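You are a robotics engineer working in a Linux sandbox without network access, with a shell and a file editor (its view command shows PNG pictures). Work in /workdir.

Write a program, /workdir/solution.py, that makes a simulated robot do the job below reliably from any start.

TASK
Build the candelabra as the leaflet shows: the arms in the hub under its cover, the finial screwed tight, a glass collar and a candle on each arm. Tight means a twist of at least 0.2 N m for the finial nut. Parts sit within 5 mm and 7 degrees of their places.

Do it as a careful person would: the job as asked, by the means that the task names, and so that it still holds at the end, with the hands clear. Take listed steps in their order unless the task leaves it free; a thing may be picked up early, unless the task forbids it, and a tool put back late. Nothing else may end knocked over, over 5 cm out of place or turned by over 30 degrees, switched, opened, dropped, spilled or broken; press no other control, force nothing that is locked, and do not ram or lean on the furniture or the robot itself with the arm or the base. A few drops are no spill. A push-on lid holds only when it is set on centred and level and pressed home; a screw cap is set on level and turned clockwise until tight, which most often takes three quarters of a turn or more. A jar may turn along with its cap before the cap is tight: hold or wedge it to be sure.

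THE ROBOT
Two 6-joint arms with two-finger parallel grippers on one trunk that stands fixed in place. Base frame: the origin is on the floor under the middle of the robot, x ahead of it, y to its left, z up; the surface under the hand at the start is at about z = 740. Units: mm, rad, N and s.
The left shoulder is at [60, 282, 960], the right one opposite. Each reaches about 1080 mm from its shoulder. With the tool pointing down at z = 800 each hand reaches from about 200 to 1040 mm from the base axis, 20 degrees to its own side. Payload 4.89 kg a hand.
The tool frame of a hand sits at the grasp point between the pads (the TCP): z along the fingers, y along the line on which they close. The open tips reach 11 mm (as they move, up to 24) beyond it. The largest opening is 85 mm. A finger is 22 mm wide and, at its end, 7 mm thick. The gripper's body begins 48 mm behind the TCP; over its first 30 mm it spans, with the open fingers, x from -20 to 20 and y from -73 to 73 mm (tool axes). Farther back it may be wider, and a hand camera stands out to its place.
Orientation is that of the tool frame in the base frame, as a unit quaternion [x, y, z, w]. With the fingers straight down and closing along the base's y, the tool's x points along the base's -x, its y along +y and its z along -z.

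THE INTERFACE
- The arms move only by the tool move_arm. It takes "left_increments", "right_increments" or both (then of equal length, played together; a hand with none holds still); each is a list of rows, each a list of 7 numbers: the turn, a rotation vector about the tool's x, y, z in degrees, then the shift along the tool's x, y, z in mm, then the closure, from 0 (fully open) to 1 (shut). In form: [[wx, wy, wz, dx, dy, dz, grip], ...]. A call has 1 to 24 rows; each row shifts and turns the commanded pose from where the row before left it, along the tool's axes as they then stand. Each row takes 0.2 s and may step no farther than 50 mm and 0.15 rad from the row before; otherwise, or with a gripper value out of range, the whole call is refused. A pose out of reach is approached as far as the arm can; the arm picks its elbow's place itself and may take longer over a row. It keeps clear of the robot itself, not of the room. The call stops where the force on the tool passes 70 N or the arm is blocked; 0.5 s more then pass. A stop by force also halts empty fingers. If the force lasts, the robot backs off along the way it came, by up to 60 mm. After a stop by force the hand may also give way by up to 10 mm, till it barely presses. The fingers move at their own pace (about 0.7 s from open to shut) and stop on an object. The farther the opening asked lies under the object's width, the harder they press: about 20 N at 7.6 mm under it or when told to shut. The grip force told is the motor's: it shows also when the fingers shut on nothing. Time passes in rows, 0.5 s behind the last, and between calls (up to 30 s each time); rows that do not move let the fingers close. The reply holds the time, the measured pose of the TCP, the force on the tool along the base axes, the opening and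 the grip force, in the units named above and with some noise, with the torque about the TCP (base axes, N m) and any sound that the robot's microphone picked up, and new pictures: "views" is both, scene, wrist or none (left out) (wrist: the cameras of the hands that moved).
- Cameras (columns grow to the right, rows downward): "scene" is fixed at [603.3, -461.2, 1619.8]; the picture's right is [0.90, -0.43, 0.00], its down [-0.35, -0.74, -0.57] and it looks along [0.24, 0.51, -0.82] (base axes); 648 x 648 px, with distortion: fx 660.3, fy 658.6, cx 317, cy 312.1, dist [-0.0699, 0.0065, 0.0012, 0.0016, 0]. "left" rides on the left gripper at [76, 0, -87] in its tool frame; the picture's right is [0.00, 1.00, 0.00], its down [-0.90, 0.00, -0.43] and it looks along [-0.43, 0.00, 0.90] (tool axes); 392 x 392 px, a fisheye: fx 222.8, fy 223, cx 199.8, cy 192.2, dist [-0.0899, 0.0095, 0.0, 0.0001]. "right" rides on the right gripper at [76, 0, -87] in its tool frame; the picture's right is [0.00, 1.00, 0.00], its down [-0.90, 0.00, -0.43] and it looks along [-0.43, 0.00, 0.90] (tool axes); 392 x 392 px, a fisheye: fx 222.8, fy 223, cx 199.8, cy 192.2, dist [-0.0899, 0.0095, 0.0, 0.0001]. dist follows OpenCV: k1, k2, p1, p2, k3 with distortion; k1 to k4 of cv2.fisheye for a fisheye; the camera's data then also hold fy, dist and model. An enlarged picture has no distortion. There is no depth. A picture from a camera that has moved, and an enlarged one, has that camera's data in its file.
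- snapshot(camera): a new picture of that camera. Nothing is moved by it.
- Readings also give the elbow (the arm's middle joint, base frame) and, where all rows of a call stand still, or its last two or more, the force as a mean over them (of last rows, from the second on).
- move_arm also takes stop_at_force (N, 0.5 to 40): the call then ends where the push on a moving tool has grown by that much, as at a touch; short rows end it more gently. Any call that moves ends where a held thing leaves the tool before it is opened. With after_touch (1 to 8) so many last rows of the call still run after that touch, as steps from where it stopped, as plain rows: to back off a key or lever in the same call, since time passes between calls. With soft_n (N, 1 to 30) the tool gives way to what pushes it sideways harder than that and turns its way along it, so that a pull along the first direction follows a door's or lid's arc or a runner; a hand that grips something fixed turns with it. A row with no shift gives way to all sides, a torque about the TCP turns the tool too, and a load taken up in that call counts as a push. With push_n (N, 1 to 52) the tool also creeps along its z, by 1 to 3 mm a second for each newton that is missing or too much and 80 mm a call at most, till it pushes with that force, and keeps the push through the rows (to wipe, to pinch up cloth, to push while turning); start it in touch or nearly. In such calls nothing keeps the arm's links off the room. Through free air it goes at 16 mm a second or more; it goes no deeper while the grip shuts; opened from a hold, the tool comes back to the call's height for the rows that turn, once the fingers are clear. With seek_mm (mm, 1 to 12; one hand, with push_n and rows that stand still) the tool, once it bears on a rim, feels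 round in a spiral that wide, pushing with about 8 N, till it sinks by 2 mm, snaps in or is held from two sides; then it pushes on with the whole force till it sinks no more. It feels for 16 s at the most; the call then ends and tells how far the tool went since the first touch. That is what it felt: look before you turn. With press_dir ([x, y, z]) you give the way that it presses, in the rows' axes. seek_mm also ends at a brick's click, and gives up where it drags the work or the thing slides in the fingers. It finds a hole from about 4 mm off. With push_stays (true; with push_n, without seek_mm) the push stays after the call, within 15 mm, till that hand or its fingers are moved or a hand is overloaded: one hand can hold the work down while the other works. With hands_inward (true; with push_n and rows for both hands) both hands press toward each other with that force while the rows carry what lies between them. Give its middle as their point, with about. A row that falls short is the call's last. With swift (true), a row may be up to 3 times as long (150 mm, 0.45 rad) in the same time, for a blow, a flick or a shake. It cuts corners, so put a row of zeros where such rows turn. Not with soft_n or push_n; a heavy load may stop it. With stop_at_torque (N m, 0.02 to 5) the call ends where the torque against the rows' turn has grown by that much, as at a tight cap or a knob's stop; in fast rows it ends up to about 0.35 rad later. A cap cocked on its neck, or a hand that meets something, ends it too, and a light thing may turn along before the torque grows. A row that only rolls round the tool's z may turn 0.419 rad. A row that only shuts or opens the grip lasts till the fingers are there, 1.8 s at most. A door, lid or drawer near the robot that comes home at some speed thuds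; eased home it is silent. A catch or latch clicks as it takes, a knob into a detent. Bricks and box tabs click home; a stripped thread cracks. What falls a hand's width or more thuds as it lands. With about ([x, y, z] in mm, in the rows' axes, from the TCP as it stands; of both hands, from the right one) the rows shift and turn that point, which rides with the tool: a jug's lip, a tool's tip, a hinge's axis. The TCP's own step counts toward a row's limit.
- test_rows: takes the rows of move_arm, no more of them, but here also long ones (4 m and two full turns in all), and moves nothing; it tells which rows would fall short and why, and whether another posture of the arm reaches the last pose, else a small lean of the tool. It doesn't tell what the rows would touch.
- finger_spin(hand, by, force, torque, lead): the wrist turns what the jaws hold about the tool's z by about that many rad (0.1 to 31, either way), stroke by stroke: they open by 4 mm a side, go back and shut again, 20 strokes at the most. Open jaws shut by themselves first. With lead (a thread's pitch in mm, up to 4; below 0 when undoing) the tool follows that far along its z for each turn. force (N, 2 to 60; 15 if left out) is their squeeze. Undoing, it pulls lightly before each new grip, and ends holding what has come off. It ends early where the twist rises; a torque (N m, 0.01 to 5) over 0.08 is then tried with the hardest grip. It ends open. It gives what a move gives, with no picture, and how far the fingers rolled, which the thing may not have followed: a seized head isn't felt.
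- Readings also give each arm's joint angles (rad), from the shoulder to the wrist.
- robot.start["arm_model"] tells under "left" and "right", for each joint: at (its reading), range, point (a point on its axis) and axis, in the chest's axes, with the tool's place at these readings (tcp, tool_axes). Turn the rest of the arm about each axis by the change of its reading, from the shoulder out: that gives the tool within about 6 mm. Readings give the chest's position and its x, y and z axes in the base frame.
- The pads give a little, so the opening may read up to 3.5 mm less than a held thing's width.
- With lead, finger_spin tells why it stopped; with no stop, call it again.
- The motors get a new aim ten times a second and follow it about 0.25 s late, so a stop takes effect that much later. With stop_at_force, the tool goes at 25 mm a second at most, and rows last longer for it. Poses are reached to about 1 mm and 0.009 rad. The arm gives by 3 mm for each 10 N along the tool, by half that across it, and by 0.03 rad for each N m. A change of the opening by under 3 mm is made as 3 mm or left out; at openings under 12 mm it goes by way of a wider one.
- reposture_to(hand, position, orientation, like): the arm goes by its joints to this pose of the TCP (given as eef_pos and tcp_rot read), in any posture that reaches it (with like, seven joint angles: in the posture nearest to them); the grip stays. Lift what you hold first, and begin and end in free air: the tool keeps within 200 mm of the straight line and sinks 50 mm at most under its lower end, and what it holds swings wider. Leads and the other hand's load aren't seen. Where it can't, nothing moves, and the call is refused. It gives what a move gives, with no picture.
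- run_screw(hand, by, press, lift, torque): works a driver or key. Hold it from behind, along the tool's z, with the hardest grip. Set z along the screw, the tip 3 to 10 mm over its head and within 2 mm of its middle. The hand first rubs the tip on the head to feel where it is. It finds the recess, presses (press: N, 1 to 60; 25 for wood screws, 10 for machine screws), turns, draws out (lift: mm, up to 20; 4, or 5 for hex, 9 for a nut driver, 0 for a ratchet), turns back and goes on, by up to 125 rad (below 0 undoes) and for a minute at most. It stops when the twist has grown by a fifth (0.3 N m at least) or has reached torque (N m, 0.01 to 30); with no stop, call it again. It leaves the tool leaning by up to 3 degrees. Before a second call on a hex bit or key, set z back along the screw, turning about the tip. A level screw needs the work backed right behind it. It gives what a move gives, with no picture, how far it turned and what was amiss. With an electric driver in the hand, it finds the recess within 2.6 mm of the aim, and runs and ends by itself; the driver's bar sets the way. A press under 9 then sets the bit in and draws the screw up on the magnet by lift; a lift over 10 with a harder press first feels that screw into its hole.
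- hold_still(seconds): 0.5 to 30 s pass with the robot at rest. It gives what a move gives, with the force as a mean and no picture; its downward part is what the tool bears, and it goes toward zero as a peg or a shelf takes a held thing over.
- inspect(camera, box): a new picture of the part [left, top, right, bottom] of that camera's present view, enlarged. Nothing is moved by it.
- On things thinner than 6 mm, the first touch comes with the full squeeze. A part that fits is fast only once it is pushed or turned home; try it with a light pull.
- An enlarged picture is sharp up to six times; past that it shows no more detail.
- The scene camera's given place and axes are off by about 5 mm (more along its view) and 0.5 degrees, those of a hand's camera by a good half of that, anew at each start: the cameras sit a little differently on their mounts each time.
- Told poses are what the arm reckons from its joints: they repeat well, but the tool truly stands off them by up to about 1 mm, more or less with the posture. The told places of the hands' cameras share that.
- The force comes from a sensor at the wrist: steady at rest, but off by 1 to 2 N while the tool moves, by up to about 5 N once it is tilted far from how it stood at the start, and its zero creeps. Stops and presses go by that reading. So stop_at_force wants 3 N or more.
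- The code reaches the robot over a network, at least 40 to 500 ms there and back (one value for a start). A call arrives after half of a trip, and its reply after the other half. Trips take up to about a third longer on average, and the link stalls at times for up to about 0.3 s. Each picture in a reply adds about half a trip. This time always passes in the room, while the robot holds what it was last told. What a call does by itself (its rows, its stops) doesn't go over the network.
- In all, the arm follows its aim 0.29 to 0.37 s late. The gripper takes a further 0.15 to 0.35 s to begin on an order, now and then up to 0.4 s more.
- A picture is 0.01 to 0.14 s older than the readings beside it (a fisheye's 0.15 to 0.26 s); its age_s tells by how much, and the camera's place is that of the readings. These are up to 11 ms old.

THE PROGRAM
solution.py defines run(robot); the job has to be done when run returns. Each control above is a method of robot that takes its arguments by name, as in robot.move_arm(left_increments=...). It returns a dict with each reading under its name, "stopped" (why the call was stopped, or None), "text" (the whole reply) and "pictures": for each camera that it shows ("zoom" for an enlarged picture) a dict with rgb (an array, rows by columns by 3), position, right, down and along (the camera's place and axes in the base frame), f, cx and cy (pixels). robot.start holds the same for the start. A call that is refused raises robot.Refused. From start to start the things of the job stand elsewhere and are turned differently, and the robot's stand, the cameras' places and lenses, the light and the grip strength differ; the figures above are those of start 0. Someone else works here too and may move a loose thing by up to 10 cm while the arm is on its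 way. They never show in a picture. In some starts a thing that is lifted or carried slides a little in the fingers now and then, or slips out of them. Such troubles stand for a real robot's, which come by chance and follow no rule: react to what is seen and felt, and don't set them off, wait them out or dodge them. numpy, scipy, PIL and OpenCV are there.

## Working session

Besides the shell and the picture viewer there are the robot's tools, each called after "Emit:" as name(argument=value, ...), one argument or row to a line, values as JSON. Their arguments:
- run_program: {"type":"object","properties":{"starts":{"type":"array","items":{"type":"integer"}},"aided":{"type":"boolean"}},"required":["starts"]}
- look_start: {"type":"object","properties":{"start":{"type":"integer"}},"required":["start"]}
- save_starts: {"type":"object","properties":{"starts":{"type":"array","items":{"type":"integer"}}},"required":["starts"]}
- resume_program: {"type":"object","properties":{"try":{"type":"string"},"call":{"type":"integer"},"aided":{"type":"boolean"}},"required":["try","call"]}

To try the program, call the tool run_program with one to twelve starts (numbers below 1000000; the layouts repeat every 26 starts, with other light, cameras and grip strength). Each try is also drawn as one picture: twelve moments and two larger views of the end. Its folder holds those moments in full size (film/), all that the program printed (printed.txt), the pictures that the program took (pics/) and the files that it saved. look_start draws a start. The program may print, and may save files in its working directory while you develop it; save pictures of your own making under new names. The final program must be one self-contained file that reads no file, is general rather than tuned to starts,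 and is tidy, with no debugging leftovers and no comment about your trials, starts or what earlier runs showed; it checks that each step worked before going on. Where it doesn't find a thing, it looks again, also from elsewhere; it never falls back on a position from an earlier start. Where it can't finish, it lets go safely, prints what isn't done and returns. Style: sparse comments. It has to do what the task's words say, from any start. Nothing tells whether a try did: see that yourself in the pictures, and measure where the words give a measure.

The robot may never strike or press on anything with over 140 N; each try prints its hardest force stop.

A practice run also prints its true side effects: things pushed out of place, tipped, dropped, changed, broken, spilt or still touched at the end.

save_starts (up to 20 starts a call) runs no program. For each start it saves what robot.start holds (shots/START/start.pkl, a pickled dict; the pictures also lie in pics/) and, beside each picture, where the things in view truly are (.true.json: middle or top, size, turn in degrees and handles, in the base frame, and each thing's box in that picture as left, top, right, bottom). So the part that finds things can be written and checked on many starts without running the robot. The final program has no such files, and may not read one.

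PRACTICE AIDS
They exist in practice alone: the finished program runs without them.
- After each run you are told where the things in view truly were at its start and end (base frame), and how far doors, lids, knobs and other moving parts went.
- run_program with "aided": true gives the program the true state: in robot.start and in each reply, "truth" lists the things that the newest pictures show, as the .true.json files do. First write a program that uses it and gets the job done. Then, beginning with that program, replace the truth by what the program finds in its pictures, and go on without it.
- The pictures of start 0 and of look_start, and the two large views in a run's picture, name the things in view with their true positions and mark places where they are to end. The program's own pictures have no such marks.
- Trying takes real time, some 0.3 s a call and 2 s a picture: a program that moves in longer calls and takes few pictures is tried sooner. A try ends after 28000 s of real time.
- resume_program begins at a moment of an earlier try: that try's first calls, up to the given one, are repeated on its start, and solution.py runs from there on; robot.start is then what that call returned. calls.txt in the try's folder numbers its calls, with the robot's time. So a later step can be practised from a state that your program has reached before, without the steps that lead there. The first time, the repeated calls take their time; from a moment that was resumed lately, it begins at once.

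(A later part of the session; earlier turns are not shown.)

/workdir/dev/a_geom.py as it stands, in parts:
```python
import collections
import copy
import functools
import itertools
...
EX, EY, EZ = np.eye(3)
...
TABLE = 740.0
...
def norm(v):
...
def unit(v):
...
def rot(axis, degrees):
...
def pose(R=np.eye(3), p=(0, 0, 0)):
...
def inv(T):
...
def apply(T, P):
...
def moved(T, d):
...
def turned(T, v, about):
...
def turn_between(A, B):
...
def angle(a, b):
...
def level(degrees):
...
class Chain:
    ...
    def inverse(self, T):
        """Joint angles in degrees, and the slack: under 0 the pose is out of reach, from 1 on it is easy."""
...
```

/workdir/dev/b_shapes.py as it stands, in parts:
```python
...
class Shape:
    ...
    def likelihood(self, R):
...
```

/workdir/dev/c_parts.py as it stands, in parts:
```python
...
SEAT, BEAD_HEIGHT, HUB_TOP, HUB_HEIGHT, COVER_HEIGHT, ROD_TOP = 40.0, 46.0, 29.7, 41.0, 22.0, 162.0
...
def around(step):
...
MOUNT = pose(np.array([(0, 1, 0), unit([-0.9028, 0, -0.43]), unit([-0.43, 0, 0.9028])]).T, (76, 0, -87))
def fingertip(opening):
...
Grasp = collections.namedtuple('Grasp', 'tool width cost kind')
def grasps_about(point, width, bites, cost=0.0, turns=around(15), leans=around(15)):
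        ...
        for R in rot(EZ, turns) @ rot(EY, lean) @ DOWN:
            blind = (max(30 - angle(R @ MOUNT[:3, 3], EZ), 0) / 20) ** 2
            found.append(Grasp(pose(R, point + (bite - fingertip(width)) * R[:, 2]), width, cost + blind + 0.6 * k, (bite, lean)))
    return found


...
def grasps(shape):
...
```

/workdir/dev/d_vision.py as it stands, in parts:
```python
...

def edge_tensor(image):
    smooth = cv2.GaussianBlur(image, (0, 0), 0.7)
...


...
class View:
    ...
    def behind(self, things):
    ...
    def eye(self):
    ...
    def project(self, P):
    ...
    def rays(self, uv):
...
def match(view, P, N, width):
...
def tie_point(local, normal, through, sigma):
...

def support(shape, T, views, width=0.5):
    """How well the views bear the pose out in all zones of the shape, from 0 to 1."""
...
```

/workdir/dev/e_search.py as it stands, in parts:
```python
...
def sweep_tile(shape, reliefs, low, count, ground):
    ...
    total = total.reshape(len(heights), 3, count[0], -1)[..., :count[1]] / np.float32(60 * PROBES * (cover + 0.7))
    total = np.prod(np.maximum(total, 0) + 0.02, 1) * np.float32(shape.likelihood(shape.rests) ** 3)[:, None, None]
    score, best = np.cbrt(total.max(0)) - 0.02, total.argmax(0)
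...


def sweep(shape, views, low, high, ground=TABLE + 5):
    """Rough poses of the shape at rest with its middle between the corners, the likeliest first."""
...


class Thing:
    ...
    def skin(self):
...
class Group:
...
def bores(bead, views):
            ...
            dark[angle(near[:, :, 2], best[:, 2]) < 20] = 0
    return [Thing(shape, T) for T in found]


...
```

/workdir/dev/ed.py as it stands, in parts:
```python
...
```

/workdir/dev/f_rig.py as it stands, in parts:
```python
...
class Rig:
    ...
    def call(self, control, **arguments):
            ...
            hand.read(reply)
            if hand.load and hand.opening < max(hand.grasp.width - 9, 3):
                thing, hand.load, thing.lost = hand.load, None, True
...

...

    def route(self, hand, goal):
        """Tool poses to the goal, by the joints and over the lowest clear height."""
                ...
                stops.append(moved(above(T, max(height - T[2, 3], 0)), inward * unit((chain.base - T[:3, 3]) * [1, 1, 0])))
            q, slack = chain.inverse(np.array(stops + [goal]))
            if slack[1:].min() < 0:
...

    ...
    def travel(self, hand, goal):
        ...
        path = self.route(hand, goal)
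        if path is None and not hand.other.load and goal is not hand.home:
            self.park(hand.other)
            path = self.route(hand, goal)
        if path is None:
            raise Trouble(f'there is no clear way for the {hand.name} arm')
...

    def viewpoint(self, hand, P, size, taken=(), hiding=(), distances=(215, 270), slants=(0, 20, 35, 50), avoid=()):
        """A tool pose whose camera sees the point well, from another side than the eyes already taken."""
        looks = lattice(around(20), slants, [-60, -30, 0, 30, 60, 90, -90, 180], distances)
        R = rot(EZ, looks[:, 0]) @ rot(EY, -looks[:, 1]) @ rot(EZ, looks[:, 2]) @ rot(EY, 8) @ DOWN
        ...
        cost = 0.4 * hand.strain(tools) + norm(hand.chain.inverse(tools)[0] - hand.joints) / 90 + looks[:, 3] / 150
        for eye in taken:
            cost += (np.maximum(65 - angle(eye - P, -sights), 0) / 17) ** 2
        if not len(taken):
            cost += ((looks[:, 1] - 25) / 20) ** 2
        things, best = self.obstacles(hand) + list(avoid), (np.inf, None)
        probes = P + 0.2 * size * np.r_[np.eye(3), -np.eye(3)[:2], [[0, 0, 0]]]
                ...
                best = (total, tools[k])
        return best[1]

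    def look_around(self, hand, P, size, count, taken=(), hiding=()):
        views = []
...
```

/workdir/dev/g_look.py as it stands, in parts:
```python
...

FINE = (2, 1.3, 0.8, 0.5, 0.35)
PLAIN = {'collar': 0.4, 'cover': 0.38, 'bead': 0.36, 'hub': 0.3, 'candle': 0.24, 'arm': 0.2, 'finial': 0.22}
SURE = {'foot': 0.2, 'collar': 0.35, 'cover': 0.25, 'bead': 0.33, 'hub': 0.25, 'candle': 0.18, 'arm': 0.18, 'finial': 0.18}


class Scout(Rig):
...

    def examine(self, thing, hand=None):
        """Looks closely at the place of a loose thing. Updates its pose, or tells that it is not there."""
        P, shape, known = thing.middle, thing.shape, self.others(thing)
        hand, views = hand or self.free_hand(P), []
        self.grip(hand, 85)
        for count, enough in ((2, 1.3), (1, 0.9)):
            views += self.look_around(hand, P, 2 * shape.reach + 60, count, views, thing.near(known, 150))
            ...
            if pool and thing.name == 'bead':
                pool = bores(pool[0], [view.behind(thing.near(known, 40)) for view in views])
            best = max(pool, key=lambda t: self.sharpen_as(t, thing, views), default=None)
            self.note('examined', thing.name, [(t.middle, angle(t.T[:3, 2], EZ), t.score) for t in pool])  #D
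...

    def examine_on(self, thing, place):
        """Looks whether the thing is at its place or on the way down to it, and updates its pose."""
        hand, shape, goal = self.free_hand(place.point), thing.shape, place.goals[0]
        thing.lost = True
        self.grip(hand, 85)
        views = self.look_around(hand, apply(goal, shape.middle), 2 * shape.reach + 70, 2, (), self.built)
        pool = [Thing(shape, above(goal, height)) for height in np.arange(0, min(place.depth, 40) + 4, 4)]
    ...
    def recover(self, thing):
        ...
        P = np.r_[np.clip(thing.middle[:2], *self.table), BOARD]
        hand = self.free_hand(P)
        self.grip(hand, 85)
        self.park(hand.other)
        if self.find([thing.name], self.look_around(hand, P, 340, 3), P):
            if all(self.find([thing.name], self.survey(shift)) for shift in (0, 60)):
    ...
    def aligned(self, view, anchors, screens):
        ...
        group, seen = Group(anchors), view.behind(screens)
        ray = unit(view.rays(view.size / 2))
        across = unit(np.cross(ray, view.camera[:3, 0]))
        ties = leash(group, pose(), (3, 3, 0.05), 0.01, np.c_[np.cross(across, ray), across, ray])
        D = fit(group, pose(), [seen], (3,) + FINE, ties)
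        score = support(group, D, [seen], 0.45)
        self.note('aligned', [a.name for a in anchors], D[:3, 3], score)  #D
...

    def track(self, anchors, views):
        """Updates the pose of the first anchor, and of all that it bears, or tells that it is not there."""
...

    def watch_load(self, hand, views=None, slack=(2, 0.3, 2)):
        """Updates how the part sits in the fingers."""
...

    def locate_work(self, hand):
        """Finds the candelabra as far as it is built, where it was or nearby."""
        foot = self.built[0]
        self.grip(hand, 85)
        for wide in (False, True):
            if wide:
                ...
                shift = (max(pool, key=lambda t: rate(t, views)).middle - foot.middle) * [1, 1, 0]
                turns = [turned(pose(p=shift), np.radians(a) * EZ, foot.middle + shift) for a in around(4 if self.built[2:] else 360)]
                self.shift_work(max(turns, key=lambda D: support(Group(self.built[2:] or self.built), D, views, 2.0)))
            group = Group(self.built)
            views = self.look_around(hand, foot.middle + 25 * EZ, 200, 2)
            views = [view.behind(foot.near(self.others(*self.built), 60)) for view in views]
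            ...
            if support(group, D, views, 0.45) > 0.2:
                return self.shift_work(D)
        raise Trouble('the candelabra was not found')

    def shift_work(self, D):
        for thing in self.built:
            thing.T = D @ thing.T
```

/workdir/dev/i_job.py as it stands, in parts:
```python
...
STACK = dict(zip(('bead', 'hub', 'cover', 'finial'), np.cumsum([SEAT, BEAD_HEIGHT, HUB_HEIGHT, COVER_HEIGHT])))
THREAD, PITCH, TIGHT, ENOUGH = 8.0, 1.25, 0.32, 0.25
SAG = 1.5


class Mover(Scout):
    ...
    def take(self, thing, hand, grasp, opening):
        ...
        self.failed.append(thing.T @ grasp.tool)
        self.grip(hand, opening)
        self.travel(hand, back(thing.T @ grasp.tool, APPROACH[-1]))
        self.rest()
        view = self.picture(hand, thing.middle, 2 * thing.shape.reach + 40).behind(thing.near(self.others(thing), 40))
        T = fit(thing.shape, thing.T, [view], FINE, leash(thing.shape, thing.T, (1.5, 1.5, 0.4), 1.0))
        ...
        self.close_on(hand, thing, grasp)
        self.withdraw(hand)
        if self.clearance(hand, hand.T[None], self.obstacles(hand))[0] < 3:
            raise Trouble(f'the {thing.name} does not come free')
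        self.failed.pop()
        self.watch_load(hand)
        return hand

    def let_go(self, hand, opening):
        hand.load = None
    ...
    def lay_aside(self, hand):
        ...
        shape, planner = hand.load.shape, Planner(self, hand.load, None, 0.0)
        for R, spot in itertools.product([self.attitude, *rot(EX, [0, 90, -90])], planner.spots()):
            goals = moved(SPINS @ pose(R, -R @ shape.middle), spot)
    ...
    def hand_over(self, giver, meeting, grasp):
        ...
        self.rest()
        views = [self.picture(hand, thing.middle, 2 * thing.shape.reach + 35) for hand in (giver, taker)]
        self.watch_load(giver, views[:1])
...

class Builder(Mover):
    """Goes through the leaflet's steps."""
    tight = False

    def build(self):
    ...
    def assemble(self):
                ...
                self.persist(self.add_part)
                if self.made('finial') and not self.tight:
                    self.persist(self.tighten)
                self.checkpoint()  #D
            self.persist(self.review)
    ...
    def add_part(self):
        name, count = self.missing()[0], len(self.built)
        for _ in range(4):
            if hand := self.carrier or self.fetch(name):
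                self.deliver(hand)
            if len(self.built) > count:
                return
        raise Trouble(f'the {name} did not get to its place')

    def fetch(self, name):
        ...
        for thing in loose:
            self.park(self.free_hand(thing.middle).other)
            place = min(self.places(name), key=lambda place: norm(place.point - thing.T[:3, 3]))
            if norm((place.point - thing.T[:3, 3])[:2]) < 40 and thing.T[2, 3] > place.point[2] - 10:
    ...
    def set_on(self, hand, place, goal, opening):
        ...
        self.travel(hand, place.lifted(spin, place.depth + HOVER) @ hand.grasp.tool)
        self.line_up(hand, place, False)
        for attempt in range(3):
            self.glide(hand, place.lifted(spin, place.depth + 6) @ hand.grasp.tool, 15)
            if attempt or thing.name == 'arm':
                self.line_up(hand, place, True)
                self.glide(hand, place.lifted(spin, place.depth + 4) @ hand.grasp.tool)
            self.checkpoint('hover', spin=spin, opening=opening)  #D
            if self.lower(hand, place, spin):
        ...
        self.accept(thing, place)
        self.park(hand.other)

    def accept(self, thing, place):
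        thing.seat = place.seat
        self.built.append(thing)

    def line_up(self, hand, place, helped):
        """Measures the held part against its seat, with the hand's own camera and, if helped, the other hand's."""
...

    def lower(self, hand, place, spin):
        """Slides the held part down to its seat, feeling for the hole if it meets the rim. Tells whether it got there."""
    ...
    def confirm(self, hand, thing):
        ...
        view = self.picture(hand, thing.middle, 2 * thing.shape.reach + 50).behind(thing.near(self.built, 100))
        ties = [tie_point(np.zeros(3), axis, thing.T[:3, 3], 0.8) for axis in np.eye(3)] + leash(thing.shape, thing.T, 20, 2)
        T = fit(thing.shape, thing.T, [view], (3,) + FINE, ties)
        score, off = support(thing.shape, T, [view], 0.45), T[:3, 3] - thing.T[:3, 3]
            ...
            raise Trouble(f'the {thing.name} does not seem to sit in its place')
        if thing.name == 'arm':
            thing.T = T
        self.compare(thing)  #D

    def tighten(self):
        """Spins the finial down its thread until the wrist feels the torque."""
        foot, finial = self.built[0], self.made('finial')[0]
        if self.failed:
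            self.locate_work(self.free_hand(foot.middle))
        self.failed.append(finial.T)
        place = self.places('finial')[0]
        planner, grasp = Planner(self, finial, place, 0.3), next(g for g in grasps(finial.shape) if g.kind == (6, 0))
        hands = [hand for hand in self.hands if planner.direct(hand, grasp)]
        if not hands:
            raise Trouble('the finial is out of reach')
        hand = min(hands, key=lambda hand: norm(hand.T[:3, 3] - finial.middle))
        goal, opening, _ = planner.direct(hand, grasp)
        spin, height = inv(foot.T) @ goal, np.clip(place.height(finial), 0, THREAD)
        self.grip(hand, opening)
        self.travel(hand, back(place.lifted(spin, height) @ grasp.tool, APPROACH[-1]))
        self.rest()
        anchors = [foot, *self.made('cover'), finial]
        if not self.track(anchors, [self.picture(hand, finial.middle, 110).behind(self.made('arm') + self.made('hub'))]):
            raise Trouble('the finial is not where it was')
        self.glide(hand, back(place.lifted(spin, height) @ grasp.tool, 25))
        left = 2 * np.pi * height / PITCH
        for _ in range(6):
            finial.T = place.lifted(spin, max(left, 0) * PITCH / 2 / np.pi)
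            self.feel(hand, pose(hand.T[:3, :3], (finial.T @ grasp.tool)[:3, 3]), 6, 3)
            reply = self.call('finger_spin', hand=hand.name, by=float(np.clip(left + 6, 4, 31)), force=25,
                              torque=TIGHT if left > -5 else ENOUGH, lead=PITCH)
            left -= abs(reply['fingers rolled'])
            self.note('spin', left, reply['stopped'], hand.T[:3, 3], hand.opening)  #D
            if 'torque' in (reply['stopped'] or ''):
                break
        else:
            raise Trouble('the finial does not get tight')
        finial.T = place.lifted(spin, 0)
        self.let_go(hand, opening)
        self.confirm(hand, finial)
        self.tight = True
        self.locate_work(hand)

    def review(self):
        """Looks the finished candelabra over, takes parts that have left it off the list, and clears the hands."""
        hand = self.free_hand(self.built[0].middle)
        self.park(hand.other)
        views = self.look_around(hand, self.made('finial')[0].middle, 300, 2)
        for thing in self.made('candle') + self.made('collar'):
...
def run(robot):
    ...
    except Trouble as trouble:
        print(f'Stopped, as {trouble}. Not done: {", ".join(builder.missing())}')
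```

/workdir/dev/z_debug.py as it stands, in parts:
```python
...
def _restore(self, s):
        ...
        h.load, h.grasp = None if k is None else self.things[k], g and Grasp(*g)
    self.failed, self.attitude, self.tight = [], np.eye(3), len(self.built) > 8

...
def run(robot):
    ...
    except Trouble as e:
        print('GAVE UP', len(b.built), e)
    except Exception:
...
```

```bash
cd /workdir && cp -r dev /tmp/dev_backup_1 && cat > /tmp/e1.py <<'E'
exec(open('/workdir/dev/ed.py').read())
# --- vision helpers
sub('d_vision','''def support(shape, T, views, width=0.5):''','''def nudged(shape, T, view, degrees=0.15):
    """The pose, shifted across the line of sight so that it fits the view."""
    ray = unit(apply(T, shape.middle) - view.eye)
    across = unit(np.cross(ray, view.camera[:3, 0]))
    return fit(shape, T, [view], (3,) + FINE, leash(shape, T, (3, 3, 0.05), degrees, np.c_[np.cross(across, ray), across, ray]))


def support(shape, T, views, width=0.5):''')
sub('d_vision','''def edge_tensor(image):''','''FINE = (2, 1.3, 0.8, 0.5, 0.35)


def edge_tensor(image):''')
sub('g_look','''FINE = (2, 1.3, 0.8, 0.5, 0.35)
''','')
sub('g_look','''        ray = unit(view.rays(view.size / 2))
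        across = unit(np.cross(ray, view.camera[:3, 0]))
        ties = leash(group, pose(), (3, 3, 0.05), 0.01, np.c_[np.cross(across, ray), across, ray])
        D = fit(group, pose(), [seen], (3,) + FINE, ties)
''','''        D = nudged(group, pose(), seen, 0.01)
''')
s=open('/workdir/dev/g_look.py').read()
a=s.index('    def watch_load('); b=s.index('    def locate_work(')
s=s[:a]+'''    def watch_load(self, hand, views=None):
        """Updates how the part sits in the fingers, and tells whether that is certain: one view leaves a slide in doubt."""
        thing, shape, axes = hand.load, hand.load.shape, hand.T[:3, :3]
        if views is None:
            self.rest()
            views = [self.picture(hand, thing.middle, 2 * shape.reach + 30)]
        views = [view.behind(thing.near(self.others(thing), 40)) for view in views]
        shifts, turns = (2, 0.3 if len(views) == 1 else 2, 2), (0.4, 5, 0.4) if hand.grasp.width < 15 else (1.5, 5, 1.5)
        slides = [moved(turned(thing.T, turn * axes[:, 1], apply(hand.T, (0, 0, 10))), axes @ [x, 0, z])
                  for turn in (0, 0.1, -0.1, 0.22, -0.22, 0.45, -0.45) for x in (0, 6, -6) for z in (0, 5, 11, -5)]

        def rated(T):
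            return support(shape, T, views, 0.45), T

        def settled(T):
            return rated(fit(shape, T, views, (3,) + FINE, leash(shape, T, shifts, turns, axes)))
        firm, loose = rated(nudged(shape, thing.T, views[0])), settled(thing.T)
        if loose[0] < 1.5 * SURE[thing.name]:
            slides.sort(key=lambda T: -support(shape, T, views, 2.0))
            loose = max([loose, *map(settled, slides[:4])], key=lambda found: found[0])
        slid = len(views) > 1 or loose[0] > 1.3 * firm[0] + 0.04
        score, T = loose if slid else firm
        self.note('load', thing.name, len(views), 'firm', firm[0], (apply(firm[1], shape.middle) - thing.middle) @ axes, 'loose', loose[0], (apply(loose[1], shape.middle) - thing.middle) @ axes, np.degrees(turn_between(thing.T, loose[1])) @ axes, 'SLID' * slid)  #D
        certain = score > 0.8 * SURE[thing.name] and (len(views) > 1 or not slid and norm(apply(T, shape.middle) - thing.middle) < 2)
        if score > 0.6 * SURE[thing.name]:
            self.regrasp(hand, T)
        return certain

    def regrasp(self, hand, T):
        hand.load.T, hand.grasp = T, hand.grasp._replace(tool=inv(T) @ hand.T)

'''+s[b:]
open('/workdir/dev/g_look.py','w').write(s)
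E
python3 /tmp/e1.py; cat > /tmp/t5.py <<'E'
exec(open('/workdir/dev/env.py').read())
for run in ('018_start0','019_start2'):
  R=records(run); cs=sorted(R)
  for c in cs:
    r=R[c]; b=builder(r['state'])
    for h in b.hands:
        if h.load and r['hand']==h.name:
            v=view_of(r); P=h.load.middle
            if norm(v.project(P)[0]-v.size/2)>40: continue
            t=[t for t in r['truth'] if _NAMES.get(t['name'])==h.load.name]
            t=min(t,key=lambda t:norm(h.load.middle-t['centre'])) if t else None
            print(c,end=' '); t0=time.time(); ok=b.watch_load(h,[v])
            if t: print('       ',ok,'err before',P-t['centre'],'after',h.load.middle-t['centre'],'%.1fs'%(time.time()-t0))
E
python3 /tmp/t5.py | paste - - | sed -E 's/\s+/ /g' | cut -c1-230
```

```text
93 Traceback (most recent call last):
  File "/tmp/t5.py", line 12, in <module>
    print(c,end=' '); t0=time.time(); ok=b.watch_load(h,[v])
                                         ~~~~~~~~~~~~^^^^^^^
  File "/workdir/dev/g_look.py", line 186, in watch_load
    self.note('load', thing.name, len(views), 'firm', firm[0], (apply(firm[1], shape.middle) - thing.middle) @ axes, 'loose', loose[0], (apply(loose[1], shape.middle) - thing.middle) @ axes, np.degrees(turn_between(thing.T, loose[1])) @ axes, 'SLID' * slid)  #D
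                                                                                                                                                                                                                                                   ~~~~~~~^~~~~~
TypeError: can't multiply sequence by non-int of type 'numpy.bool'
```

```bash
cd /workdir && sed -i "s/'SLID' \* slid/'SLID' * int(slid)/" dev/g_look.py && python3 /tmp/t5.py | paste - - | sed -E 's/\s+/ /g' | cut -c1-230
```

```text
93 load foot 1 firm 0.41 [0.77 -0.52 0.28] loose 0.45 [0.66 -0.19 -0.40] [0.35 0.41 -0.10] True err before [0.76 0.24 0.78] after [0.08 0.75 0.31] 0.1s
96 load foot 1 firm 0.43 [0.70 -0.28 0.27] loose 0.44 [0.50 -0.16 0.50] [0.08 0.18 -0.02] True err before [0.16 0.52 0.83] after [-0.13 1.13 0.38] 0.1s
124 load bead 1 firm 0.50 [-0.15 0.32 -0.12] loose 0.52 [0.21 0.26 -0.61] [-0.03 -1.02 0.02] True err before [-0.43 -0.15 0.74] after [-0.36 0.16 0.92] 0.1s
128 load bead 1 firm 0.48 [-0.02 0.01 -0.00] loose 0.49 [-0.37 -0.05 0.34] [0.11 -0.21 -0.07] True err before [-0.32 -0.12 1.13] after [-0.31 -0.11 1.14] 0.3s
152 load hub 1 firm 0.56 [-0.06 0.15 -0.06] loose 0.57 [0.20 0.15 -0.36] [-0.08 0.19 -0.02] True err before [-0.41 -0.34 0.92] after [-0.25 -0.31 0.98] 0.3s
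156 load hub 1 firm 0.61 [-0.02 -0.02 -0.02] loose 0.62 [-0.01 -0.02 -0.05] [0.04 -0.10 -0.00] True err before [-0.17 -0.3 1.28] after [-0.18 -0.32 1.3 ] 0.1s
89 load foot 1 firm 0.45 [-0.10 -0.17 -0.04] loose 0.45 [0.23 -0.06 -0.75] [0.08 -0.13 -0.02] True err before [-0.17 0.19 0.16] after [-0. 0.08 0.23] 0.1s
92 load foot 1 firm 0.47 [0.17 -0.03 0.06] loose 0.50 [0.05 -0.12 0.19] [-0.21 0.18 0.06] True err before [-0.01 0.31 1. ] after [-0.09 0.18 0.89] 0.1s
120 load bead 1 firm 0.35 [-0.06 -0.52 -0.04] loose 0.42 [1.29 -0.12 -2.40] [-0.02 -3.52 0.02] True err before [0.38 0.64 0.35] after [0.42 0.12 0.41] 0.8s
124 load bead 1 firm 0.30 [-0.08 -0.08 -0.05] loose 0.32 [-0.83 -0.08 0.86] [-0.08 -0.83 0.08] True err before [-0.78 1.45 0.97] after [-0.83 1.38 1.07] 0.3s
149 load hub 1 firm 0.52 [-0.15 -0.07 -0.14] loose 0.55 [0.38 -0.06 -0.85] [0.01 0.06 0.08] True err before [-0.16 0.16 0.65] after [-0.14 0.33 0.79] 0.3s
153 load hub 1 firm 0.54 [-0.00 0.01 -0.00] loose 0.54 [-0.03 0.01 0.03] [0.07 -0.04 0.06] True err before [-0.3 -0.16 1.29] after [-0.31 -0.16 1.29] 0.1s
178 load arm 1 firm 0.37 [0.26 0.40 0.08] loose 0.41 [0.20 0.32 -1.07] [0.13 -0.13 -0.04] True err before [-0.37 -0.43 0.77] after [-0.63 -0.03 0.65] 0.3s
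182 load arm 1 firm 0.21 [0.60 0.30 0.21] loose 0.38 [0.47 0.07 2.85] [-0.15 -4.12 0.08] SLID False err before [0.32 1.57 4.51] after [0.38 1.24 1.64] 0.1s
188 load arm 1 firm 0.39 [0.01 0.11 0.01] loose 0.40 [0.05 0.13 0.12] [-0.21 0.08 0.01] True err before [-0.49 1.2 1.35] after [-0.38 1.21 1.34] 0.1s
228 load arm 1 firm 0.27 [0.42 0.11 0.13] loose 0.28 [0.40 0.07 -0.81] [0.13 -0.13 0.03] True err before [ 0.22 -0.56 -0.39] after [ 0.58 -0.33 -0.56] 0.1s
234 load arm 1 firm 0.37 [0.02 -0.19 0.00] loose 0.37 [0.02 -0.16 -0.34] [-0.05 0.01 -0.06] True err before [ 0.57 -1.06 0.29] after [ 0.69 -0.9 0.29] 0.1s
241 load arm 1 firm 0.32 [0.03 -0.06 0.01] loose 0.32 [0.04 -0.05 0.00] [-0.06 0.04 0.01] True err before [ 0.09 -0.51 1.15] after [ 0.15 -0.48 1.14] 0.1s
280 load arm 1 firm 0.40 [0.31 -0.26 0.10] loose 0.42 [0.39 -0.21 -0.33] [0.09 0.24 -0.17] True err before [-1.03 -0.47 -0.2 ] after [-1.36 -0.41 -0.46] 0.1s
284 load arm 1 firm 0.22 [-0.26 -0.21 -0.08] loose 0.29 [-2.46 -0.08 6.01] [-0.28 -6.54 -0.13] True err before [-0.55 -0.4 3.07] after [-0.22 -0.45 3.15] 0.1s
291 load arm 1 firm 0.20 [0.89 -0.46 0.30] loose 0.20 [-1.81 -0.34 7.68] [0.17 -7.24 -0.11] True err before [ 1.84 0.54 -2.66] after [ 1.17 -0.26 -2.84] 1.3s
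315 load cover 1 firm 0.56 [-0.33 -0.33 -0.25] loose 0.58 [-0.06 -0.29 -0.64] [0.30 -0.79 0.01] True err before [-0.07 0.09 -0.44] after [ 0.39 0.09 -0.18] 0.1s
319 load cover 1 firm 0.57 [-0.05 -0.09 -0.04] loose 0.57 [0.18 -0.06 -0.36] [0.06 -0.35 0.00] True err before [ 0.03 0.03 -0.29] after [ 0.11 0.1 -0.25] 0.0s
342 load finial 1 firm 0.42 [0.23 -0.13 0.19] loose 0.42 [0.31 -0.13 0.08] [0.13 0.15 -0.08] True err before [-0.64 -0.23 -1.49] after [-0.38 -0.39 -1.38] 0.1s
345 load finial 1 firm 0.43 [0.04 -0.24 0.04] loose 0.44 [0.18 -0.18 -0.21] [-0.08 -0.07 0.05] True err before [-0.74 0.1 0.15] after [-0.5 0.08 0.1 ] 0.0s
366 load finial 1 firm 0.45 [-0.28 -0.21 -0.21] loose 0.46 [-0.43 -0.18 0.00] [0.10 -0.11 0.00] True err before [ 0.73 0.63 -0.86] after [ 1.01 0.42 -0.64] 0.1s
471 load finial 1 firm 0.45 [-0.23 -0.24 -0.17] loose 0.45 [-0.17 -0.22 -0.25] [0.10 0.30 -0.00] True err before [-0.68 -0.45 -1.59] after [-0.96 -0.28 -1.42] 0.0s
475 load finial 1 firm 0.47 [-0.01 -0.03 -0.01] loose 0.47 [0.00 -0.03 -0.04] [-0.09 0.16 0.00] True err before [-0.71 -0.31 -0.44] after [-0.74 -0.29 -0.43] 0.0s
521 load collar 1 firm 0.59 [-0.40 0.40 -0.31] loose 0.63 [0.27 0.30 -1.14] [0.14 0.28 -0.00] True err before [ 0.7 -0.25 -1.29] after [ 1.09 0.15 -0.97] 0.1s
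525 load collar 1 firm 0.66 [0.00 0.01 0.00] loose 0.66 [0.02 0.02 -0.02] [-0.08 0.05 0.00] True err before [ 0.22 -0.02 0.53] after [ 0.21 -0. 0.53] 0.1s
535 load collar 1 firm 0.62 [0.03 0.03 0.03] loose 0.60 [0.02 0.03 0.05] [0.01 0.07 0.00] True err before [0.76 0.62 0.01] after [ 0.72 0.64 -0.01] 0.1s
536 load collar 1 firm 0.63 [0.00 0.02 0.00] loose 0.63 [0.04 0.02 -0.03] [-0.01 0.06 0.00] True err before [0.76 0.62 0.01] after [0.74 0.64 0.01] 0.1s
559 load collar 1 firm 0.53 [-0.37 -1.11 -0.25] loose 0.54 [-0.68 -0.97 0.10] [-0.09 -0.51 0.02] True err before [-1.26 0.71 -0.97] after [-0.11 0.71 -0.63] 0.1s
563 load collar 1 firm 0.62 [0.01 -0.10 0.00] loose 0.62 [0.21 -0.10 -0.25] [0.09 0.16 -0.02] True err before [ 0.81 0.88 -1.27] after [ 0.89 0.83 -1.28] 0.1s
615 load collar 1 firm 0.64 [-0.57 -0.63 -0.41] loose 0.65 [-0.60 -0.57 -0.39] [-0.20 -0.19 -0.00] True err before [-0.27 0.38 -0.81] after [ 0.3 -0.26 -0.41] 0.1s
643 load collar 1 firm 0.60 [-0.15 -0.55 -0.12] loose 0.61 [0.21 -0.48 -0.58] [-0.16 0.01 -0.00] True err before [-0.3 -0.42 -1.26] after [-0.79 -0.7 -1.15] 0.1s
647 load collar 1 firm 0.67 [0.01 -0.02 0.01] loose 0.67 [0.04 -0.03 -0.01] [0.16 0.11 -0.00] True err before [ 0.02 -0.45 -0.17] after [-0.01 -0.46 -0.18] 0.1s
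670 load candle 1 firm 0.16 [-0.22 0.31 -0.15] loose 0.31 [2.35 0.11 0.57] [-0.13 4.03 -0.03] SLID False err before [-1.22 -0.58 -1.18] after [ 0.93 0.52 -1.12] 0.5s
674 load candle 1 firm 0.37 [0.02 0.18 0.01] loose 0.36 [0.21 0.14 -0.17] [-0.02 0.06 -0.01] True err before [-0.39 -0.3 0.3 ] after [-0.21 -0.37 0.3 ] 0.0s
698 load candle 1 firm 0.20 [-0.93 0.45 -0.65] loose 0.34 [-11.43 -0.45 2.62] [0.01 -11.47 0.01] SLID False err before [-0.64 -0.81 -1.17] after [-9.02 5.32 -6.65] 0.4s
702 load candle 1 firm 0.19 [-0.10 -0.59 -0.08] loose 0.34 [0.21 -0.43 0.54] [-0.42 3.19 -0.17] SLID False err before [-9.36 1.74 -8.79] after [-8.86 2.06 -9.2 ] 0.0s
713 load candle 1 firm 0.29 [-0.20 -0.11 -0.15] loose 0.25 [8.57 -0.29 0.30] [-1.05 7.83 -0.32] True err before [-9.49 2.79 -9.05] after [-9.69 2.96 -8.97] 0.3s
724 load candle 1 firm 0.25 [-0.02 -0.24 -0.02] loose 0.37 [-5.18 0.31 -3.87] [0.65 -10.81 0.19] SLID False err before [-5.32 0.25 -9.06] after [-11.12 -0.29 -6.25] 0.3s
749 load candle 1 firm 0.35 [-0.42 0.34 -0.26] loose 0.38 [-0.69 0.23 -0.00] [0.48 0.26 -0.13] True err before [ 0.32 -0.53 -1.03] after [ 0.55 -0.11 -0.68] 0.1s
753 load candle 1 firm 0.43 [0.04 0.06 0.02] loose 0.43 [0.29 0.04 -0.29] [-0.03 -0.25 0.01] True err before [ 1.14 0.43 -1.12] after [ 1.09 0.46 -1.15] 0.0s
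```

```bash
cd /workdir && cat > /tmp/e2.py <<'E'
exec(open('/workdir/dev/ed.py').read())
def block(f,start,end,new):
    p='/workdir/dev/'+f+'.py'; s=open(p).read(); a=s.index(start); b=s.index(end,a+1) if end else len(s)
    open(p,'w').write(s[:a]+new+s[b:])

sub('a_geom','import collections\n','import collections\nimport contextlib\n')
sub('c_parts','''            blind = (max(30 - angle(R @ MOUNT[:3, 3], EZ), 0) / 20) ** 2
            found.append(Grasp(pose(R, point + (bite - fingertip(width)) * R[:, 2]), width, cost + blind + 0.6 * k, (bite, lean)))
''','''            tool = pose(R, point + (bite - fingertip(width)) * R[:, 2])
            blind = (max(30 - angle(apply(tool, MOUNT[:3, 3]) - np.multiply(point, [1, 1, 0]), EZ), 0) / 13) ** 2
            found.append(Grasp(tool, width, cost + blind + 0.6 * k, (bite, lean)))
''')

# sweep: usual and unusual attitudes apart
block('e_search','    total = np.prod(np.maximum(total, 0) + 0.02, 1)','def sweep(shape','''    total, odds, found = np.prod(np.maximum(total, 0) + 0.02, 1), shape.likelihood(shape.rests), []
    for odd in np.unique(odds):
        kind = np.flatnonzero(odds == odd)
        score, best = odd * np.cbrt(total[kind].max(0)) - 0.02, kind[total[kind].argmax(0)]
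        for i, j in np.argwhere((score == ndimage.maximum_filter(score, 5)) & (score > 0.03)):
            R, middle = shape.rests[best[i, j]], [xs[i + margin], ys[j + margin], heights[best[i, j]]]
            found.append((score[i, j], pose(R, middle - R @ shape.middle)))
    return found


''')
sub('e_search','''    return [Thing(shape, T) for T in found]
''','''    return [Thing(shape, fit(shape, T, views, FINE)) for T in found]


def mouth(bead, views):
    """How plainly the most direct view shows the end of the bore, which is chamfered on the underside; and its slant."""
    view = max(views, key=lambda view: abs(unit(view.eye - bead.middle) @ bead.T[:3, 2]))
    slant, ring = angle(view.eye - bead.middle, bead.T[:3, 2]), level(around(8))
    P = apply(bead.T, 4.5 * ring + BEAD_HEIGHT * EZ if slant < 90 else 6.1 * ring)
    N = unit(np.cross(np.cross(EZ, ring) @ bead.T[:3, :3].T, view.eye - P))
    return np.median(match(view, P, N, 0.35)[1]) * (1 if slant < 90 else 2.5), min(slant, 180 - slant)
''')

# rig
sub('f_rig','''            if hand.load and hand.opening < max(hand.grasp.width - 9, 3):''',
'''            if hand.load and hand.opening < max(hand.grasp.width - 9, 3):''')
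block('f_rig','    def route(','            q, slack = chain.inverse(np.array(stops','''    def detours(self, hand, goal):
        """The stops of ways to the goal: none, then over ever greater heights, then to all sides."""
        ends, low = (hand.T, goal), min(hand.T[2, 3], goal[2, 3])
        if low > 885 or norm(goal[:3, 3] - hand.T[:3, 3]) < 120:
            yield []
        for inward, height in itertools.product((0, 70, 160), np.arange(max(low + 30, 890), 1180, 40)):
            yield [moved(above(T, max(height - T[2, 3], 0)), inward * unit((hand.chain.base - T[:3, 3]) * [1, 1, 0])) for T in ends]
        for shifts in np.random.default_rng(0).normal((-30, 0, 70), 90, (60, 2, 3)):
            yield [moved(T, shift) for T, shift in zip(ends, shifts)]

    def route(self, hand, goal):
        """Tool poses of a clear way to the goal, straight in the joints from stop to stop; or None."""
        things, chain = self.obstacles(hand), hand.chain
        wanted = min(15, self.clearance(hand, np.array([hand.T, goal]), things).min() - 1)
        for stops in self.detours(hand, goal):
''')
sub('f_rig','np.array(stops + [goal])','np.array([hand.T, *stops, goal])')
sub('f_rig','''        if path is None and not hand.other.load and goal is not hand.home:
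            self.park(hand.other)
            path = self.route(hand, goal)
''','''        if path is None and (goal is hand.home or not hand.other.load):
            if (aside := self.route(hand.other, hand.other.home)) is not None:
                self.go(hand.other, aside)
                path = self.route(hand, goal)
''')
sub('f_rig','''distances=(215, 270), slants=(0, 20, 35, 50), avoid=()):
        """A tool pose whose camera sees the point well, from another side than the eyes already taken."""
''','''slants=(0, 20, 35, 50), side=None, avoid=()):
        """A tool pose whose camera sees the point well: from the given side, or else from another than the eyes taken."""
        distances = (215, 270) if size < 220 else (300, 360)
''')
sub('f_rig','''        for eye in taken:
            cost += (np.maximum(65 - angle(eye - P, -sights), 0) / 17) ** 2
        if not len(taken):
            cost += ((looks[:, 1] - 25) / 20) ** 2
''','''        if side is not None:
            cost += (angle(side, -sights) / 12) ** 2
        elif taken:
            cost += sum((np.maximum(65 - angle(eye - P, -sights), 0) / 17) ** 2 for eye in taken)
        else:
            cost += ((looks[:, 1] - 25) / 20) ** 2
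''')
block('f_rig','    def look_around(',None,'''    def look_around(self, hand, P, size, count, taken=(), hiding=(), **wishes):
        views = []
        self.grip(hand, 85)
        if not hand.other.load:
            self.park(hand.other)
        for _ in range(count):
            tool = self.viewpoint(hand, P, size, [view.eye for view in [*taken, *views]], hiding, **wishes)
            if tool is None:
                break
            self.travel(hand, tool)
            self.rest()
            views.append(self.picture(hand, P, size))
        return views
''')

# scout
sub('g_look','''        hand, views = hand or self.free_hand(P), []
        self.grip(hand, 85)
''','''        hand, views = self.free_hand(P), []
''')
sub('g_look','def examine(self, thing, hand=None):','def examine(self, thing):')
sub('g_look','''                pool = bores(pool[0], [view.behind(thing.near(known, 40)) for view in views])
''','''                pool = self.find_bore(hand, pool[0], views, thing.near(known, 150))
''')
sub('g_look','''    def examine_on(''','''    def find_bore(self, hand, bead, views, near):
        """The bead turned to where its bore is, in a list. Takes more views till one looks into the bore."""
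        best = None
        for _ in range(4):
            seen = [view.behind(near) for view in views]
            best = max(bores(bead, seen), key=lambda trial: mouth(trial, seen)[0], default=bead)
            plain, slant = mouth(best, seen)
            self.note('bore', angle(best.T[:3, 2], EZ), plain, slant)  #D
            if plain > 0.4 and slant < 40:
                break
            side = best.T[:3, 2] * np.sign(best.T[2, 2]) if plain > 0.4 else None
            views += self.look_around(hand, bead.middle, 110, 1, views, near, slants=(0, 20, 35, 50, 62, 72), side=side)
        return [best]

    def examine_on(''')
sub('g_look','''        best = None
        for _ in range(4):
            seen''','''        for _ in range(4):
            seen''')
sub('g_look','''        """The bead turned to where its bore is, in a list. Takes''','''        """The bead turned to where its bore is. Takes''')
sub('g_look','return [best]','return best')
sub('g_look','pool = self.find_bore(hand, pool[0], views, thing.near(known, 150))','pool = [self.find_bore(hand, pool[0], views, thing.near(known, 150))]')
sub('g_look','''        thing.lost = True
        self.grip(hand, 85)
''','''        thing.lost = True
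''')
sub('g_look','''        hand = self.free_hand(P)
        self.grip(hand, 85)
        self.park(hand.other)
        if self.find([thing.name], self.look_around(hand, P, 340, 3), P):''','''        if self.find([thing.name], self.look_around(self.free_hand(P), P, 340, 3), P):''')
block('g_look','    def track(','    def regrasp(','''    def track(self, anchors, views, follow=True):
        """Tells whether the first anchor is about where it was; to follow it updates its pose, and those that it bears."""
        group, seat = Group(anchors), anchors[0]
        turns = {'foot': 0.02, 'hub': (0.1, 0.1, 4), 'arm': (0.1, 0.1, 2) if len(views) < 2 else (0.6, 0.6, 2)}[seat.name]
        ties = leash(group, pose(), (3, 3, 50), turns) + [tie_point(seat.T[:3, 3], EZ, seat.T[:3, 3], 0.2)]
        D = fit(group, pose(), views, (3,) + FINE, ties)
        score = support(group, D, views, 0.45)
        self.note('tracked', seat.name, follow, apply(D, group.middle) - group.middle, np.degrees(turn_between(pose(), D)), score)  #D
        if score > 0.17 and follow:
            for thing in self.riders(seat):
                thing.T = D @ thing.T
        return score > 0.17

    def load_view(self, hand, thing):
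        return self.picture(hand, thing.middle, 2 * thing.shape.reach + 30).behind(thing.near(self.others(thing), 40))

    def settle_load(self, hand, T, views):
        shape, turns = hand.load.shape, (0.4, 5, 0.4) if hand.grasp.width < 15 else (1.5, 5, 1.5)
        T = fit(shape, T, views, (3,) + FINE, leash(shape, T, 2, turns, hand.T[:3, :3]))
        return support(shape, T, views, 0.45), T

    def check_load(self, hand, view):
        """Tells from one view whether the part sits in the fingers as it did, and if so makes its pose more exact."""
        thing, shape = hand.load, hand.load.shape
        T = nudged(shape, thing.T, view)
        score, shift = support(shape, T, [view], 0.45), norm(T[:3, 3] - thing.T[:3, 3])
        firm = shift < 2.2 and score > max(0.8 * SURE[thing.name], 0.8 * self.settle_load(hand, thing.T, [view])[0])
        self.note('load', thing.name, firm, score, self.settle_load(hand, thing.T, [view])[0], (T[:3, 3] - thing.T[:3, 3]) @ hand.T[:3, :3])  #D
        if firm:
            self.regrasp(hand, T)
        return firm

    def measure_load(self, hand, views):
        """Finds from two views how the part sits in the fingers, where it may have slid."""
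        thing, shape, axes = hand.load, hand.load.shape, hand.T[:3, :3]
        found = [self.settle_load(hand, thing.T, views)]
        if found[0][0] < 1.6 * SURE[thing.name]:
            slides = [moved(turned(thing.T, turn * axes[:, 1], apply(hand.T, (0, 0, 10))), axes @ [x, 0, z])
                      for turn in (0, 0.1, -0.1, 0.22, -0.22, 0.4, -0.4, 0.6, -0.6) for x in (0, 5, -5) for z in (0, 5, 11, -5)]
            slides.sort(key=lambda T: -support(shape, T, views, 2.0))
            found += [self.settle_load(hand, T, views) for T in slides[:5]]
        score, T = max(found, key=lambda pair: pair[0])
        self.note('measured', thing.name, score, (apply(T, shape.middle) - thing.middle) @ axes, np.degrees(turn_between(thing.T, T)) @ axes)  #D
        if score < 0.7 * SURE[thing.name]:
            raise Trouble(f'the {thing.name} is not seen in the fingers')
        self.regrasp(hand, T)
        self.compare(thing)  #D

''')
sub('g_look','''        foot = self.built[0]
        self.grip(hand, 85)
''','''        foot, arms = self.built[0], [thing for thing in self.built if thing.name == 'arm']
''')
sub('g_look','''around(4 if self.built[2:] else 360)]
                self.shift_work(max(turns, key=lambda D: support(Group(self.built[2:] or self.built), D, views, 2.0)))
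''','''around(4 if self.built[2:] else 360)]
                self.shift_work(max(turns, key=lambda D: support(Group(self.built[2:] or self.built), D, views, 2.0)))
''')
sub('g_look','foot.middle + 25 * EZ, 200, 2)','foot.middle + 25 * EZ, 250 if arms else 200, 2)')
sub('g_look','''                return self.shift_work(D)
''','''                self.shift_work(D)
                for arm in arms:
                    self.track([arm], [view.behind(thing for thing in self.built if thing is not arm) for view in views])
                    self.compare(arm)  #D
                return
''')

# job
sub('i_job','''        self.grip(hand, opening)
        self.travel(hand, back(thing.T @ grasp.tool, APPROACH[-1]))
        self.rest()
        view = self.picture''','''        self.park(hand.other)
        self.grip(hand, opening)
        self.travel(hand, back(thing.T @ grasp.tool, APPROACH[-1]))
        self.rest()
        view = self.picture''')
sub('i_job','''        self.failed.pop()
        self.watch_load(hand)
''','''        self.failed.pop()
''')
sub('i_job','''        self.watch_load(hand)
        self.glide(hand, above(goal @ hand.grasp.tool, 5))
        self.feel(hand, above(goal @ hand.grasp.tool, -4), 3, 0.8)
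''','''        if not self.feel(hand, above(goal @ hand.grasp.tool, 4), 4, 4):
            self.feel(hand, above(goal @ hand.grasp.tool, -5), 3, 0.8)
''')
sub('i_job','''[self.attitude, *rot(EX, [0, 90, -90])], planner.spots()):''','''[self.attitude, *rot(EX, [0, 90, -90]), hand.load.T[:3, :3]], planner.spots()):''')
block('i_job','        views = [self.picture(hand, thing.middle, 2 * thing.shape.reach + 35) for hand in (giver','class Builder','''        views = [self.load_view(hand, thing) for hand in (giver, taker)]
        self.measure_load(giver, views)
        self.regrasp(giver, nudged(thing.shape, thing.T, views[1]))
        if self.clearance(taker, back(thing.T @ grasp.tool, APPROACH), giver.body(giver.T, giver.grasp.width)).min() < -1:
            raise Trouble(f'the {thing.name} has slid in the fingers')
        self.close_on(taker, thing, grasp)
        self.let_go(giver, giver.grasp.width + PASSING)
        self.park(giver)
        return taker

    def clear_off(self):
        """Sets down what is held, and takes the hands away."""
        for hand in self.hands:
            with contextlib.suppress(Trouble):
                if hand.load:
                    self.lay_aside(hand)
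            with contextlib.suppress(Trouble):
                if hand.load:
                    self.feel(hand, above(hand.T, TABLE - hand.load.skin[:, 2].min()), 4, 4)
                    self.let_go(hand, hand.opening + 15)
                self.withdraw(hand)
                self.park(hand)


''')
sub('i_job','''    tight = False
''','')
sub('i_job','''                if self.made('finial') and not self.tight:
                    self.persist(self.tighten)
''','')
sub('i_job','''                    self.withdraw(hand)
                return step()
''','''                    self.withdraw(hand)
                if self.carrier and attempt % 3 == 2:
                    self.lay_aside(self.carrier)
                return step()
''')
sub('i_job','''                self.deliver(hand)
            if len(self.built) > count:''','''                self.deliver(hand)
            if len(self.built) > count:
                if name == 'finial':
                    self.tighten()''')
sub('i_job','''            self.park(self.free_hand(thing.middle).other)
''','')
sub('i_job','''        self.line_up(hand, place, False)
        for attempt in range(3):
            self.glide(hand, place.lifted(spin, place.depth + 6) @ hand.grasp.tool, 15)
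            if attempt or thing.name == 'arm':
                self.line_up(hand, place, True)
                self.glide(hand, place.lifted(spin, place.depth + 4) @ hand.grasp.tool)
''','''        if not (plain := self.line_up(hand, place)):
            self.line_up_helped(hand, place, spin)
        for attempt in range(3):
            self.glide(hand, place.lifted(spin, place.depth + 6) @ hand.grasp.tool, 15)
            if attempt or not plain or thing.name in LONG:
                self.line_up_helped(hand, place, spin)
                self.glide(hand, place.lifted(spin, place.depth + 4) @ hand.grasp.tool)
''')
sub('i_job','''SAG = 1.5
''','''SAG, LONG = 2.0, ('arm', 'candle')
''')
block('i_job','    def line_up(','    def lower(','''    def anchors(self, hand, place):
        """The built parts by which the place is measured, and the things that hide them."""
        anchors = [place.seat] + [part for part in self.built[-1:] if place.name in STACK and part.name in STACK]
        return anchors, [hand.load] + [part for part in self.built if part not in anchors]

    def line_up(self, hand, place):
        """Measures the held part and its seat with the hand's own camera, and tells whether both are plain to it."""
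        anchors, screens = self.anchors(hand, place)
        self.rest()
        if not self.check_load(hand, self.load_view(hand, hand.load)):
            return False
        view = self.picture(hand, place.point + (place.depth - 10) * EZ, 130)
        return self.track(anchors, [view.behind(screens)], place.name not in LONG)

    def line_up_helped(self, hand, place, spin):
        """Measures the held part against its seat, with the other hand's camera looking on from the side."""
        thing, helper, (anchors, screens) = hand.load, hand.other, self.anchors(hand, place)
        entry, gap = place.point + place.depth * EZ, max(place.height(thing) - place.depth, 0)
        self.grip(helper, 85)
        tool = self.viewpoint(helper, entry + gap / 2 * EZ, 25 + 2 * gap, [apply(hand.T, hand.mount[:3, 3])],
                              hand.body() + [thing] + self.built, (50, 62, 72),
                              avoid=hand.body(place.lifted(spin, 0) @ hand.grasp.tool, 85))
        if tool is None:
            raise Trouble(f'the other hand cannot look at the place of the {thing.name}')
        self.travel(helper, tool)
        self.rest()
        views = [self.picture(helper, entry + (5 + 0.7 * gap) * EZ, 110 + 1.5 * gap), self.picture(hand, entry, 150)]
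        for _ in range(2):
            if not self.track(anchors, [view.behind(screens) for view in views]):
                self.locate_work(helper)
                raise Trouble(f'the {place.seat.name} was not where it had been')
            views = [self.aligned(view, anchors, screens) or view for view in views]
        if gap > 20:
            views[1] = self.load_view(hand, thing)
        self.measure_load(hand, [view.behind(self.built) for view in views])
        tools = place.lifted(spin, np.linspace(0, place.depth + gap, 7)) @ hand.grasp.tool
        if room(hand, tools, hand.opening, self.others(thing)).min() < -3:
            raise Trouble(f'the {thing.name} has slid in the fingers')

''')
sub('i_job','''        ties = [tie_point(np.zeros(3), axis, thing.T[:3, 3], 0.8) for axis in np.eye(3)] + leash(thing.shape, thing.T, 20, 2)
''','''        ties = [tie_point(np.zeros(3), axis, thing.T[:3, 3], 0.8) for axis in np.eye(3)] + leash(thing.shape, thing.T, 20, 2)
''')
sub('i_job','''        if thing.name == 'arm':
            thing.T = T
''','''        if thing.name == 'arm':
            thing.T = turned(thing.T, turn_between(thing.T, T) * EZ, thing.T[:3, 3])
''')
block('i_job','    def tighten(','    def review(','''    def tighten(self):
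        """Spins the finial down its thread until the wrist feels the torque. Till then it doesn't count as built."""
        finial, place = self.built.pop(), self.places('finial')[0]
        planner, grasp = Planner(self, finial, place, 0.3), next(g for g in grasps(finial.shape) if g.kind == (6, 0))
        hands = [hand for hand in self.hands if planner.direct(hand, grasp)]
        if not hands:
            raise Trouble('the finial is out of reach')
        hand = min(hands, key=lambda hand: norm(hand.T[:3, 3] - finial.middle))
        goal, opening, _ = planner.direct(hand, grasp)
        spin, height = inv(place.seat.T) @ goal, np.clip(place.height(finial), 0, THREAD)
        self.park(hand.other)
        self.grip(hand, opening)
        self.travel(hand, back(place.lifted(spin, height) @ grasp.tool, APPROACH[-1]))
        self.rest()
        view = self.picture(hand, finial.middle, 110).behind(self.made('arm') + self.made('hub'))
        if not self.track([place.seat, *self.made('cover'), finial], [view]):
            raise Trouble('the finial is not where it was')
        self.glide(hand, back(place.lifted(spin, height) @ grasp.tool, 25))
        for _ in range(6):
            finial.T = place.lifted(spin, max(height, 0))
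            self.feel(hand, pose(hand.T[:3, :3], (finial.T @ grasp.tool)[:3, 3]), 6, 3)
            reply = self.call('finger_spin', hand=hand.name, by=float(np.clip(height / LEAD + 6, 4, 31)), force=25,
                              torque=TIGHT if height > -1 else ENOUGH, lead=PITCH)
            height -= LEAD * abs(reply['fingers rolled'])
            self.note('spin', height, reply['stopped'], hand.T[:3, 3], hand.opening)  #D
            if 'torque' in (reply['stopped'] or ''):
                break
        else:
            raise Trouble('the finial does not get tight')
        if height > 3:
            self.call('finger_spin', hand=hand.name, by=float((height - THREAD) / LEAD - 3), force=60, lead=-PITCH)
            self.let_go(hand, opening)
            raise Trouble('the finial jammed high on its thread')
        finial.T = place.lifted(spin, 0)
        self.let_go(hand, opening)
        self.confirm(hand, finial)
        self.accept(finial, place)
        self.locate_work(hand)

''')
sub('i_job','''THREAD, PITCH, TIGHT, ENOUGH = 8.0, 1.25, 0.32, 0.25
''','''THREAD, PITCH, TIGHT, ENOUGH = 8.0, 1.25, 0.32, 0.25
LEAD = PITCH / 2 / np.pi
''')
sub('i_job','''        hand = self.free_hand(self.built[0].middle)
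        self.park(hand.other)
''','''        hand = self.free_hand(self.built[0].middle)
''')
sub('i_job','''        print(f'Stopped, as''','''        builder.clear_off()
        print(f'Stopped, as''')
sub('z_debug',"self.failed, self.attitude, self.tight = [], np.eye(3), len(self.built) > 8","self.failed, self.attitude = [], np.eye(3)")
sub('z_debug',"""        print('GAVE UP', len(b.built), e)""","""        b.clear_off(); print('GAVE UP', len(b.built), e)""")
E
python3 /tmp/e2.py && grep -n "watch_load\|\.tight\b" dev/*.py; sed -n '/def add_part/,/def fetch/p' dev/i_job.py
```

```text
    def add_part(self):
        name, count = self.missing()[0], len(self.built)
        for _ in range(4):
            if hand := self.carrier or self.fetch(name):
                self.deliver(hand)
            if len(self.built) > count:
                if name == 'finial':
                    self.tighten()
                return
        raise Trouble(f'the {name} did not get to its place')

    def fetch(self, name):
```

```bash
cd /workdir && cat >> dev/ed.py <<'E'
def block(f,start,end,new):
    p='/workdir/dev/'+f+'.py'; s=open(p).read(); a=s.index(start); b=s.index(end,a+1) if end else len(s)
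    open(p,'w').write(s[:a]+new+s[b:])
E
cat > /tmp/e3.py <<'E'
exec(open('/workdir/dev/ed.py').read())
block('i_job','''        self.grip(helper, 85)
        tool = self.viewpoint(helper''','''        self.travel(helper, tool)''','''        seated, near = place.lifted(spin, np.array([0, place.depth + 6]))
        hiding = hand.body(near @ hand.grasp.tool, hand.opening) + [Thing(thing.shape, near)] + self.built
        swept = [limb for T in back(seated @ hand.grasp.tool, APPROACH[::5]) for limb in hand.body(T, 85)]
        self.grip(helper, 85)
        tool = self.viewpoint(helper, entry + 3 * EZ, 25, [apply(near @ hand.grasp.tool, hand.mount[:3, 3])], hiding,
                              (50, 62, 72), avoid=swept)
        if tool is None:
            return
''')
E
python3 /tmp/e3.py; ls /tmp/known*.pkl; ls /tmp/*.py | head -50; python3 - <<'E'
import pickle
k=pickle.load(open('/tmp/known1.pkl','rb')); print(type(k), k if not isinstance(k,(list,tuple)) else [type(x) for x in k][:4], )
E
```

```text
/tmp/known0.pkl
/tmp/known1.pkl
/tmp/known10.pkl
/tmp/known11.pkl
/tmp/known12.pkl
/tmp/known2.pkl
/tmp/known3.pkl
/tmp/known4.pkl
/tmp/known5.pkl
/tmp/known6.pkl
/tmp/known7.pkl
/tmp/known8.pkl
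/tmp/known9.pkl
/tmp/a.py
/tmp/a2.py
/tmp/b.py
/tmp/c.py
/tmp/d.py
/tmp/e.py
/tmp/e1.py
/tmp/e2.py
/tmp/e3.py
/tmp/f.py
/tmp/t1.py
/tmp/t2.py
/tmp/t3.py
/tmp/t4.py
/tmp/t5.py
/tmp/v.py
/tmp/x1.py
<class 'list'> [<class 'tuple'>, <class 'tuple'>, <class 'tuple'>, <class 'tuple'>]
```

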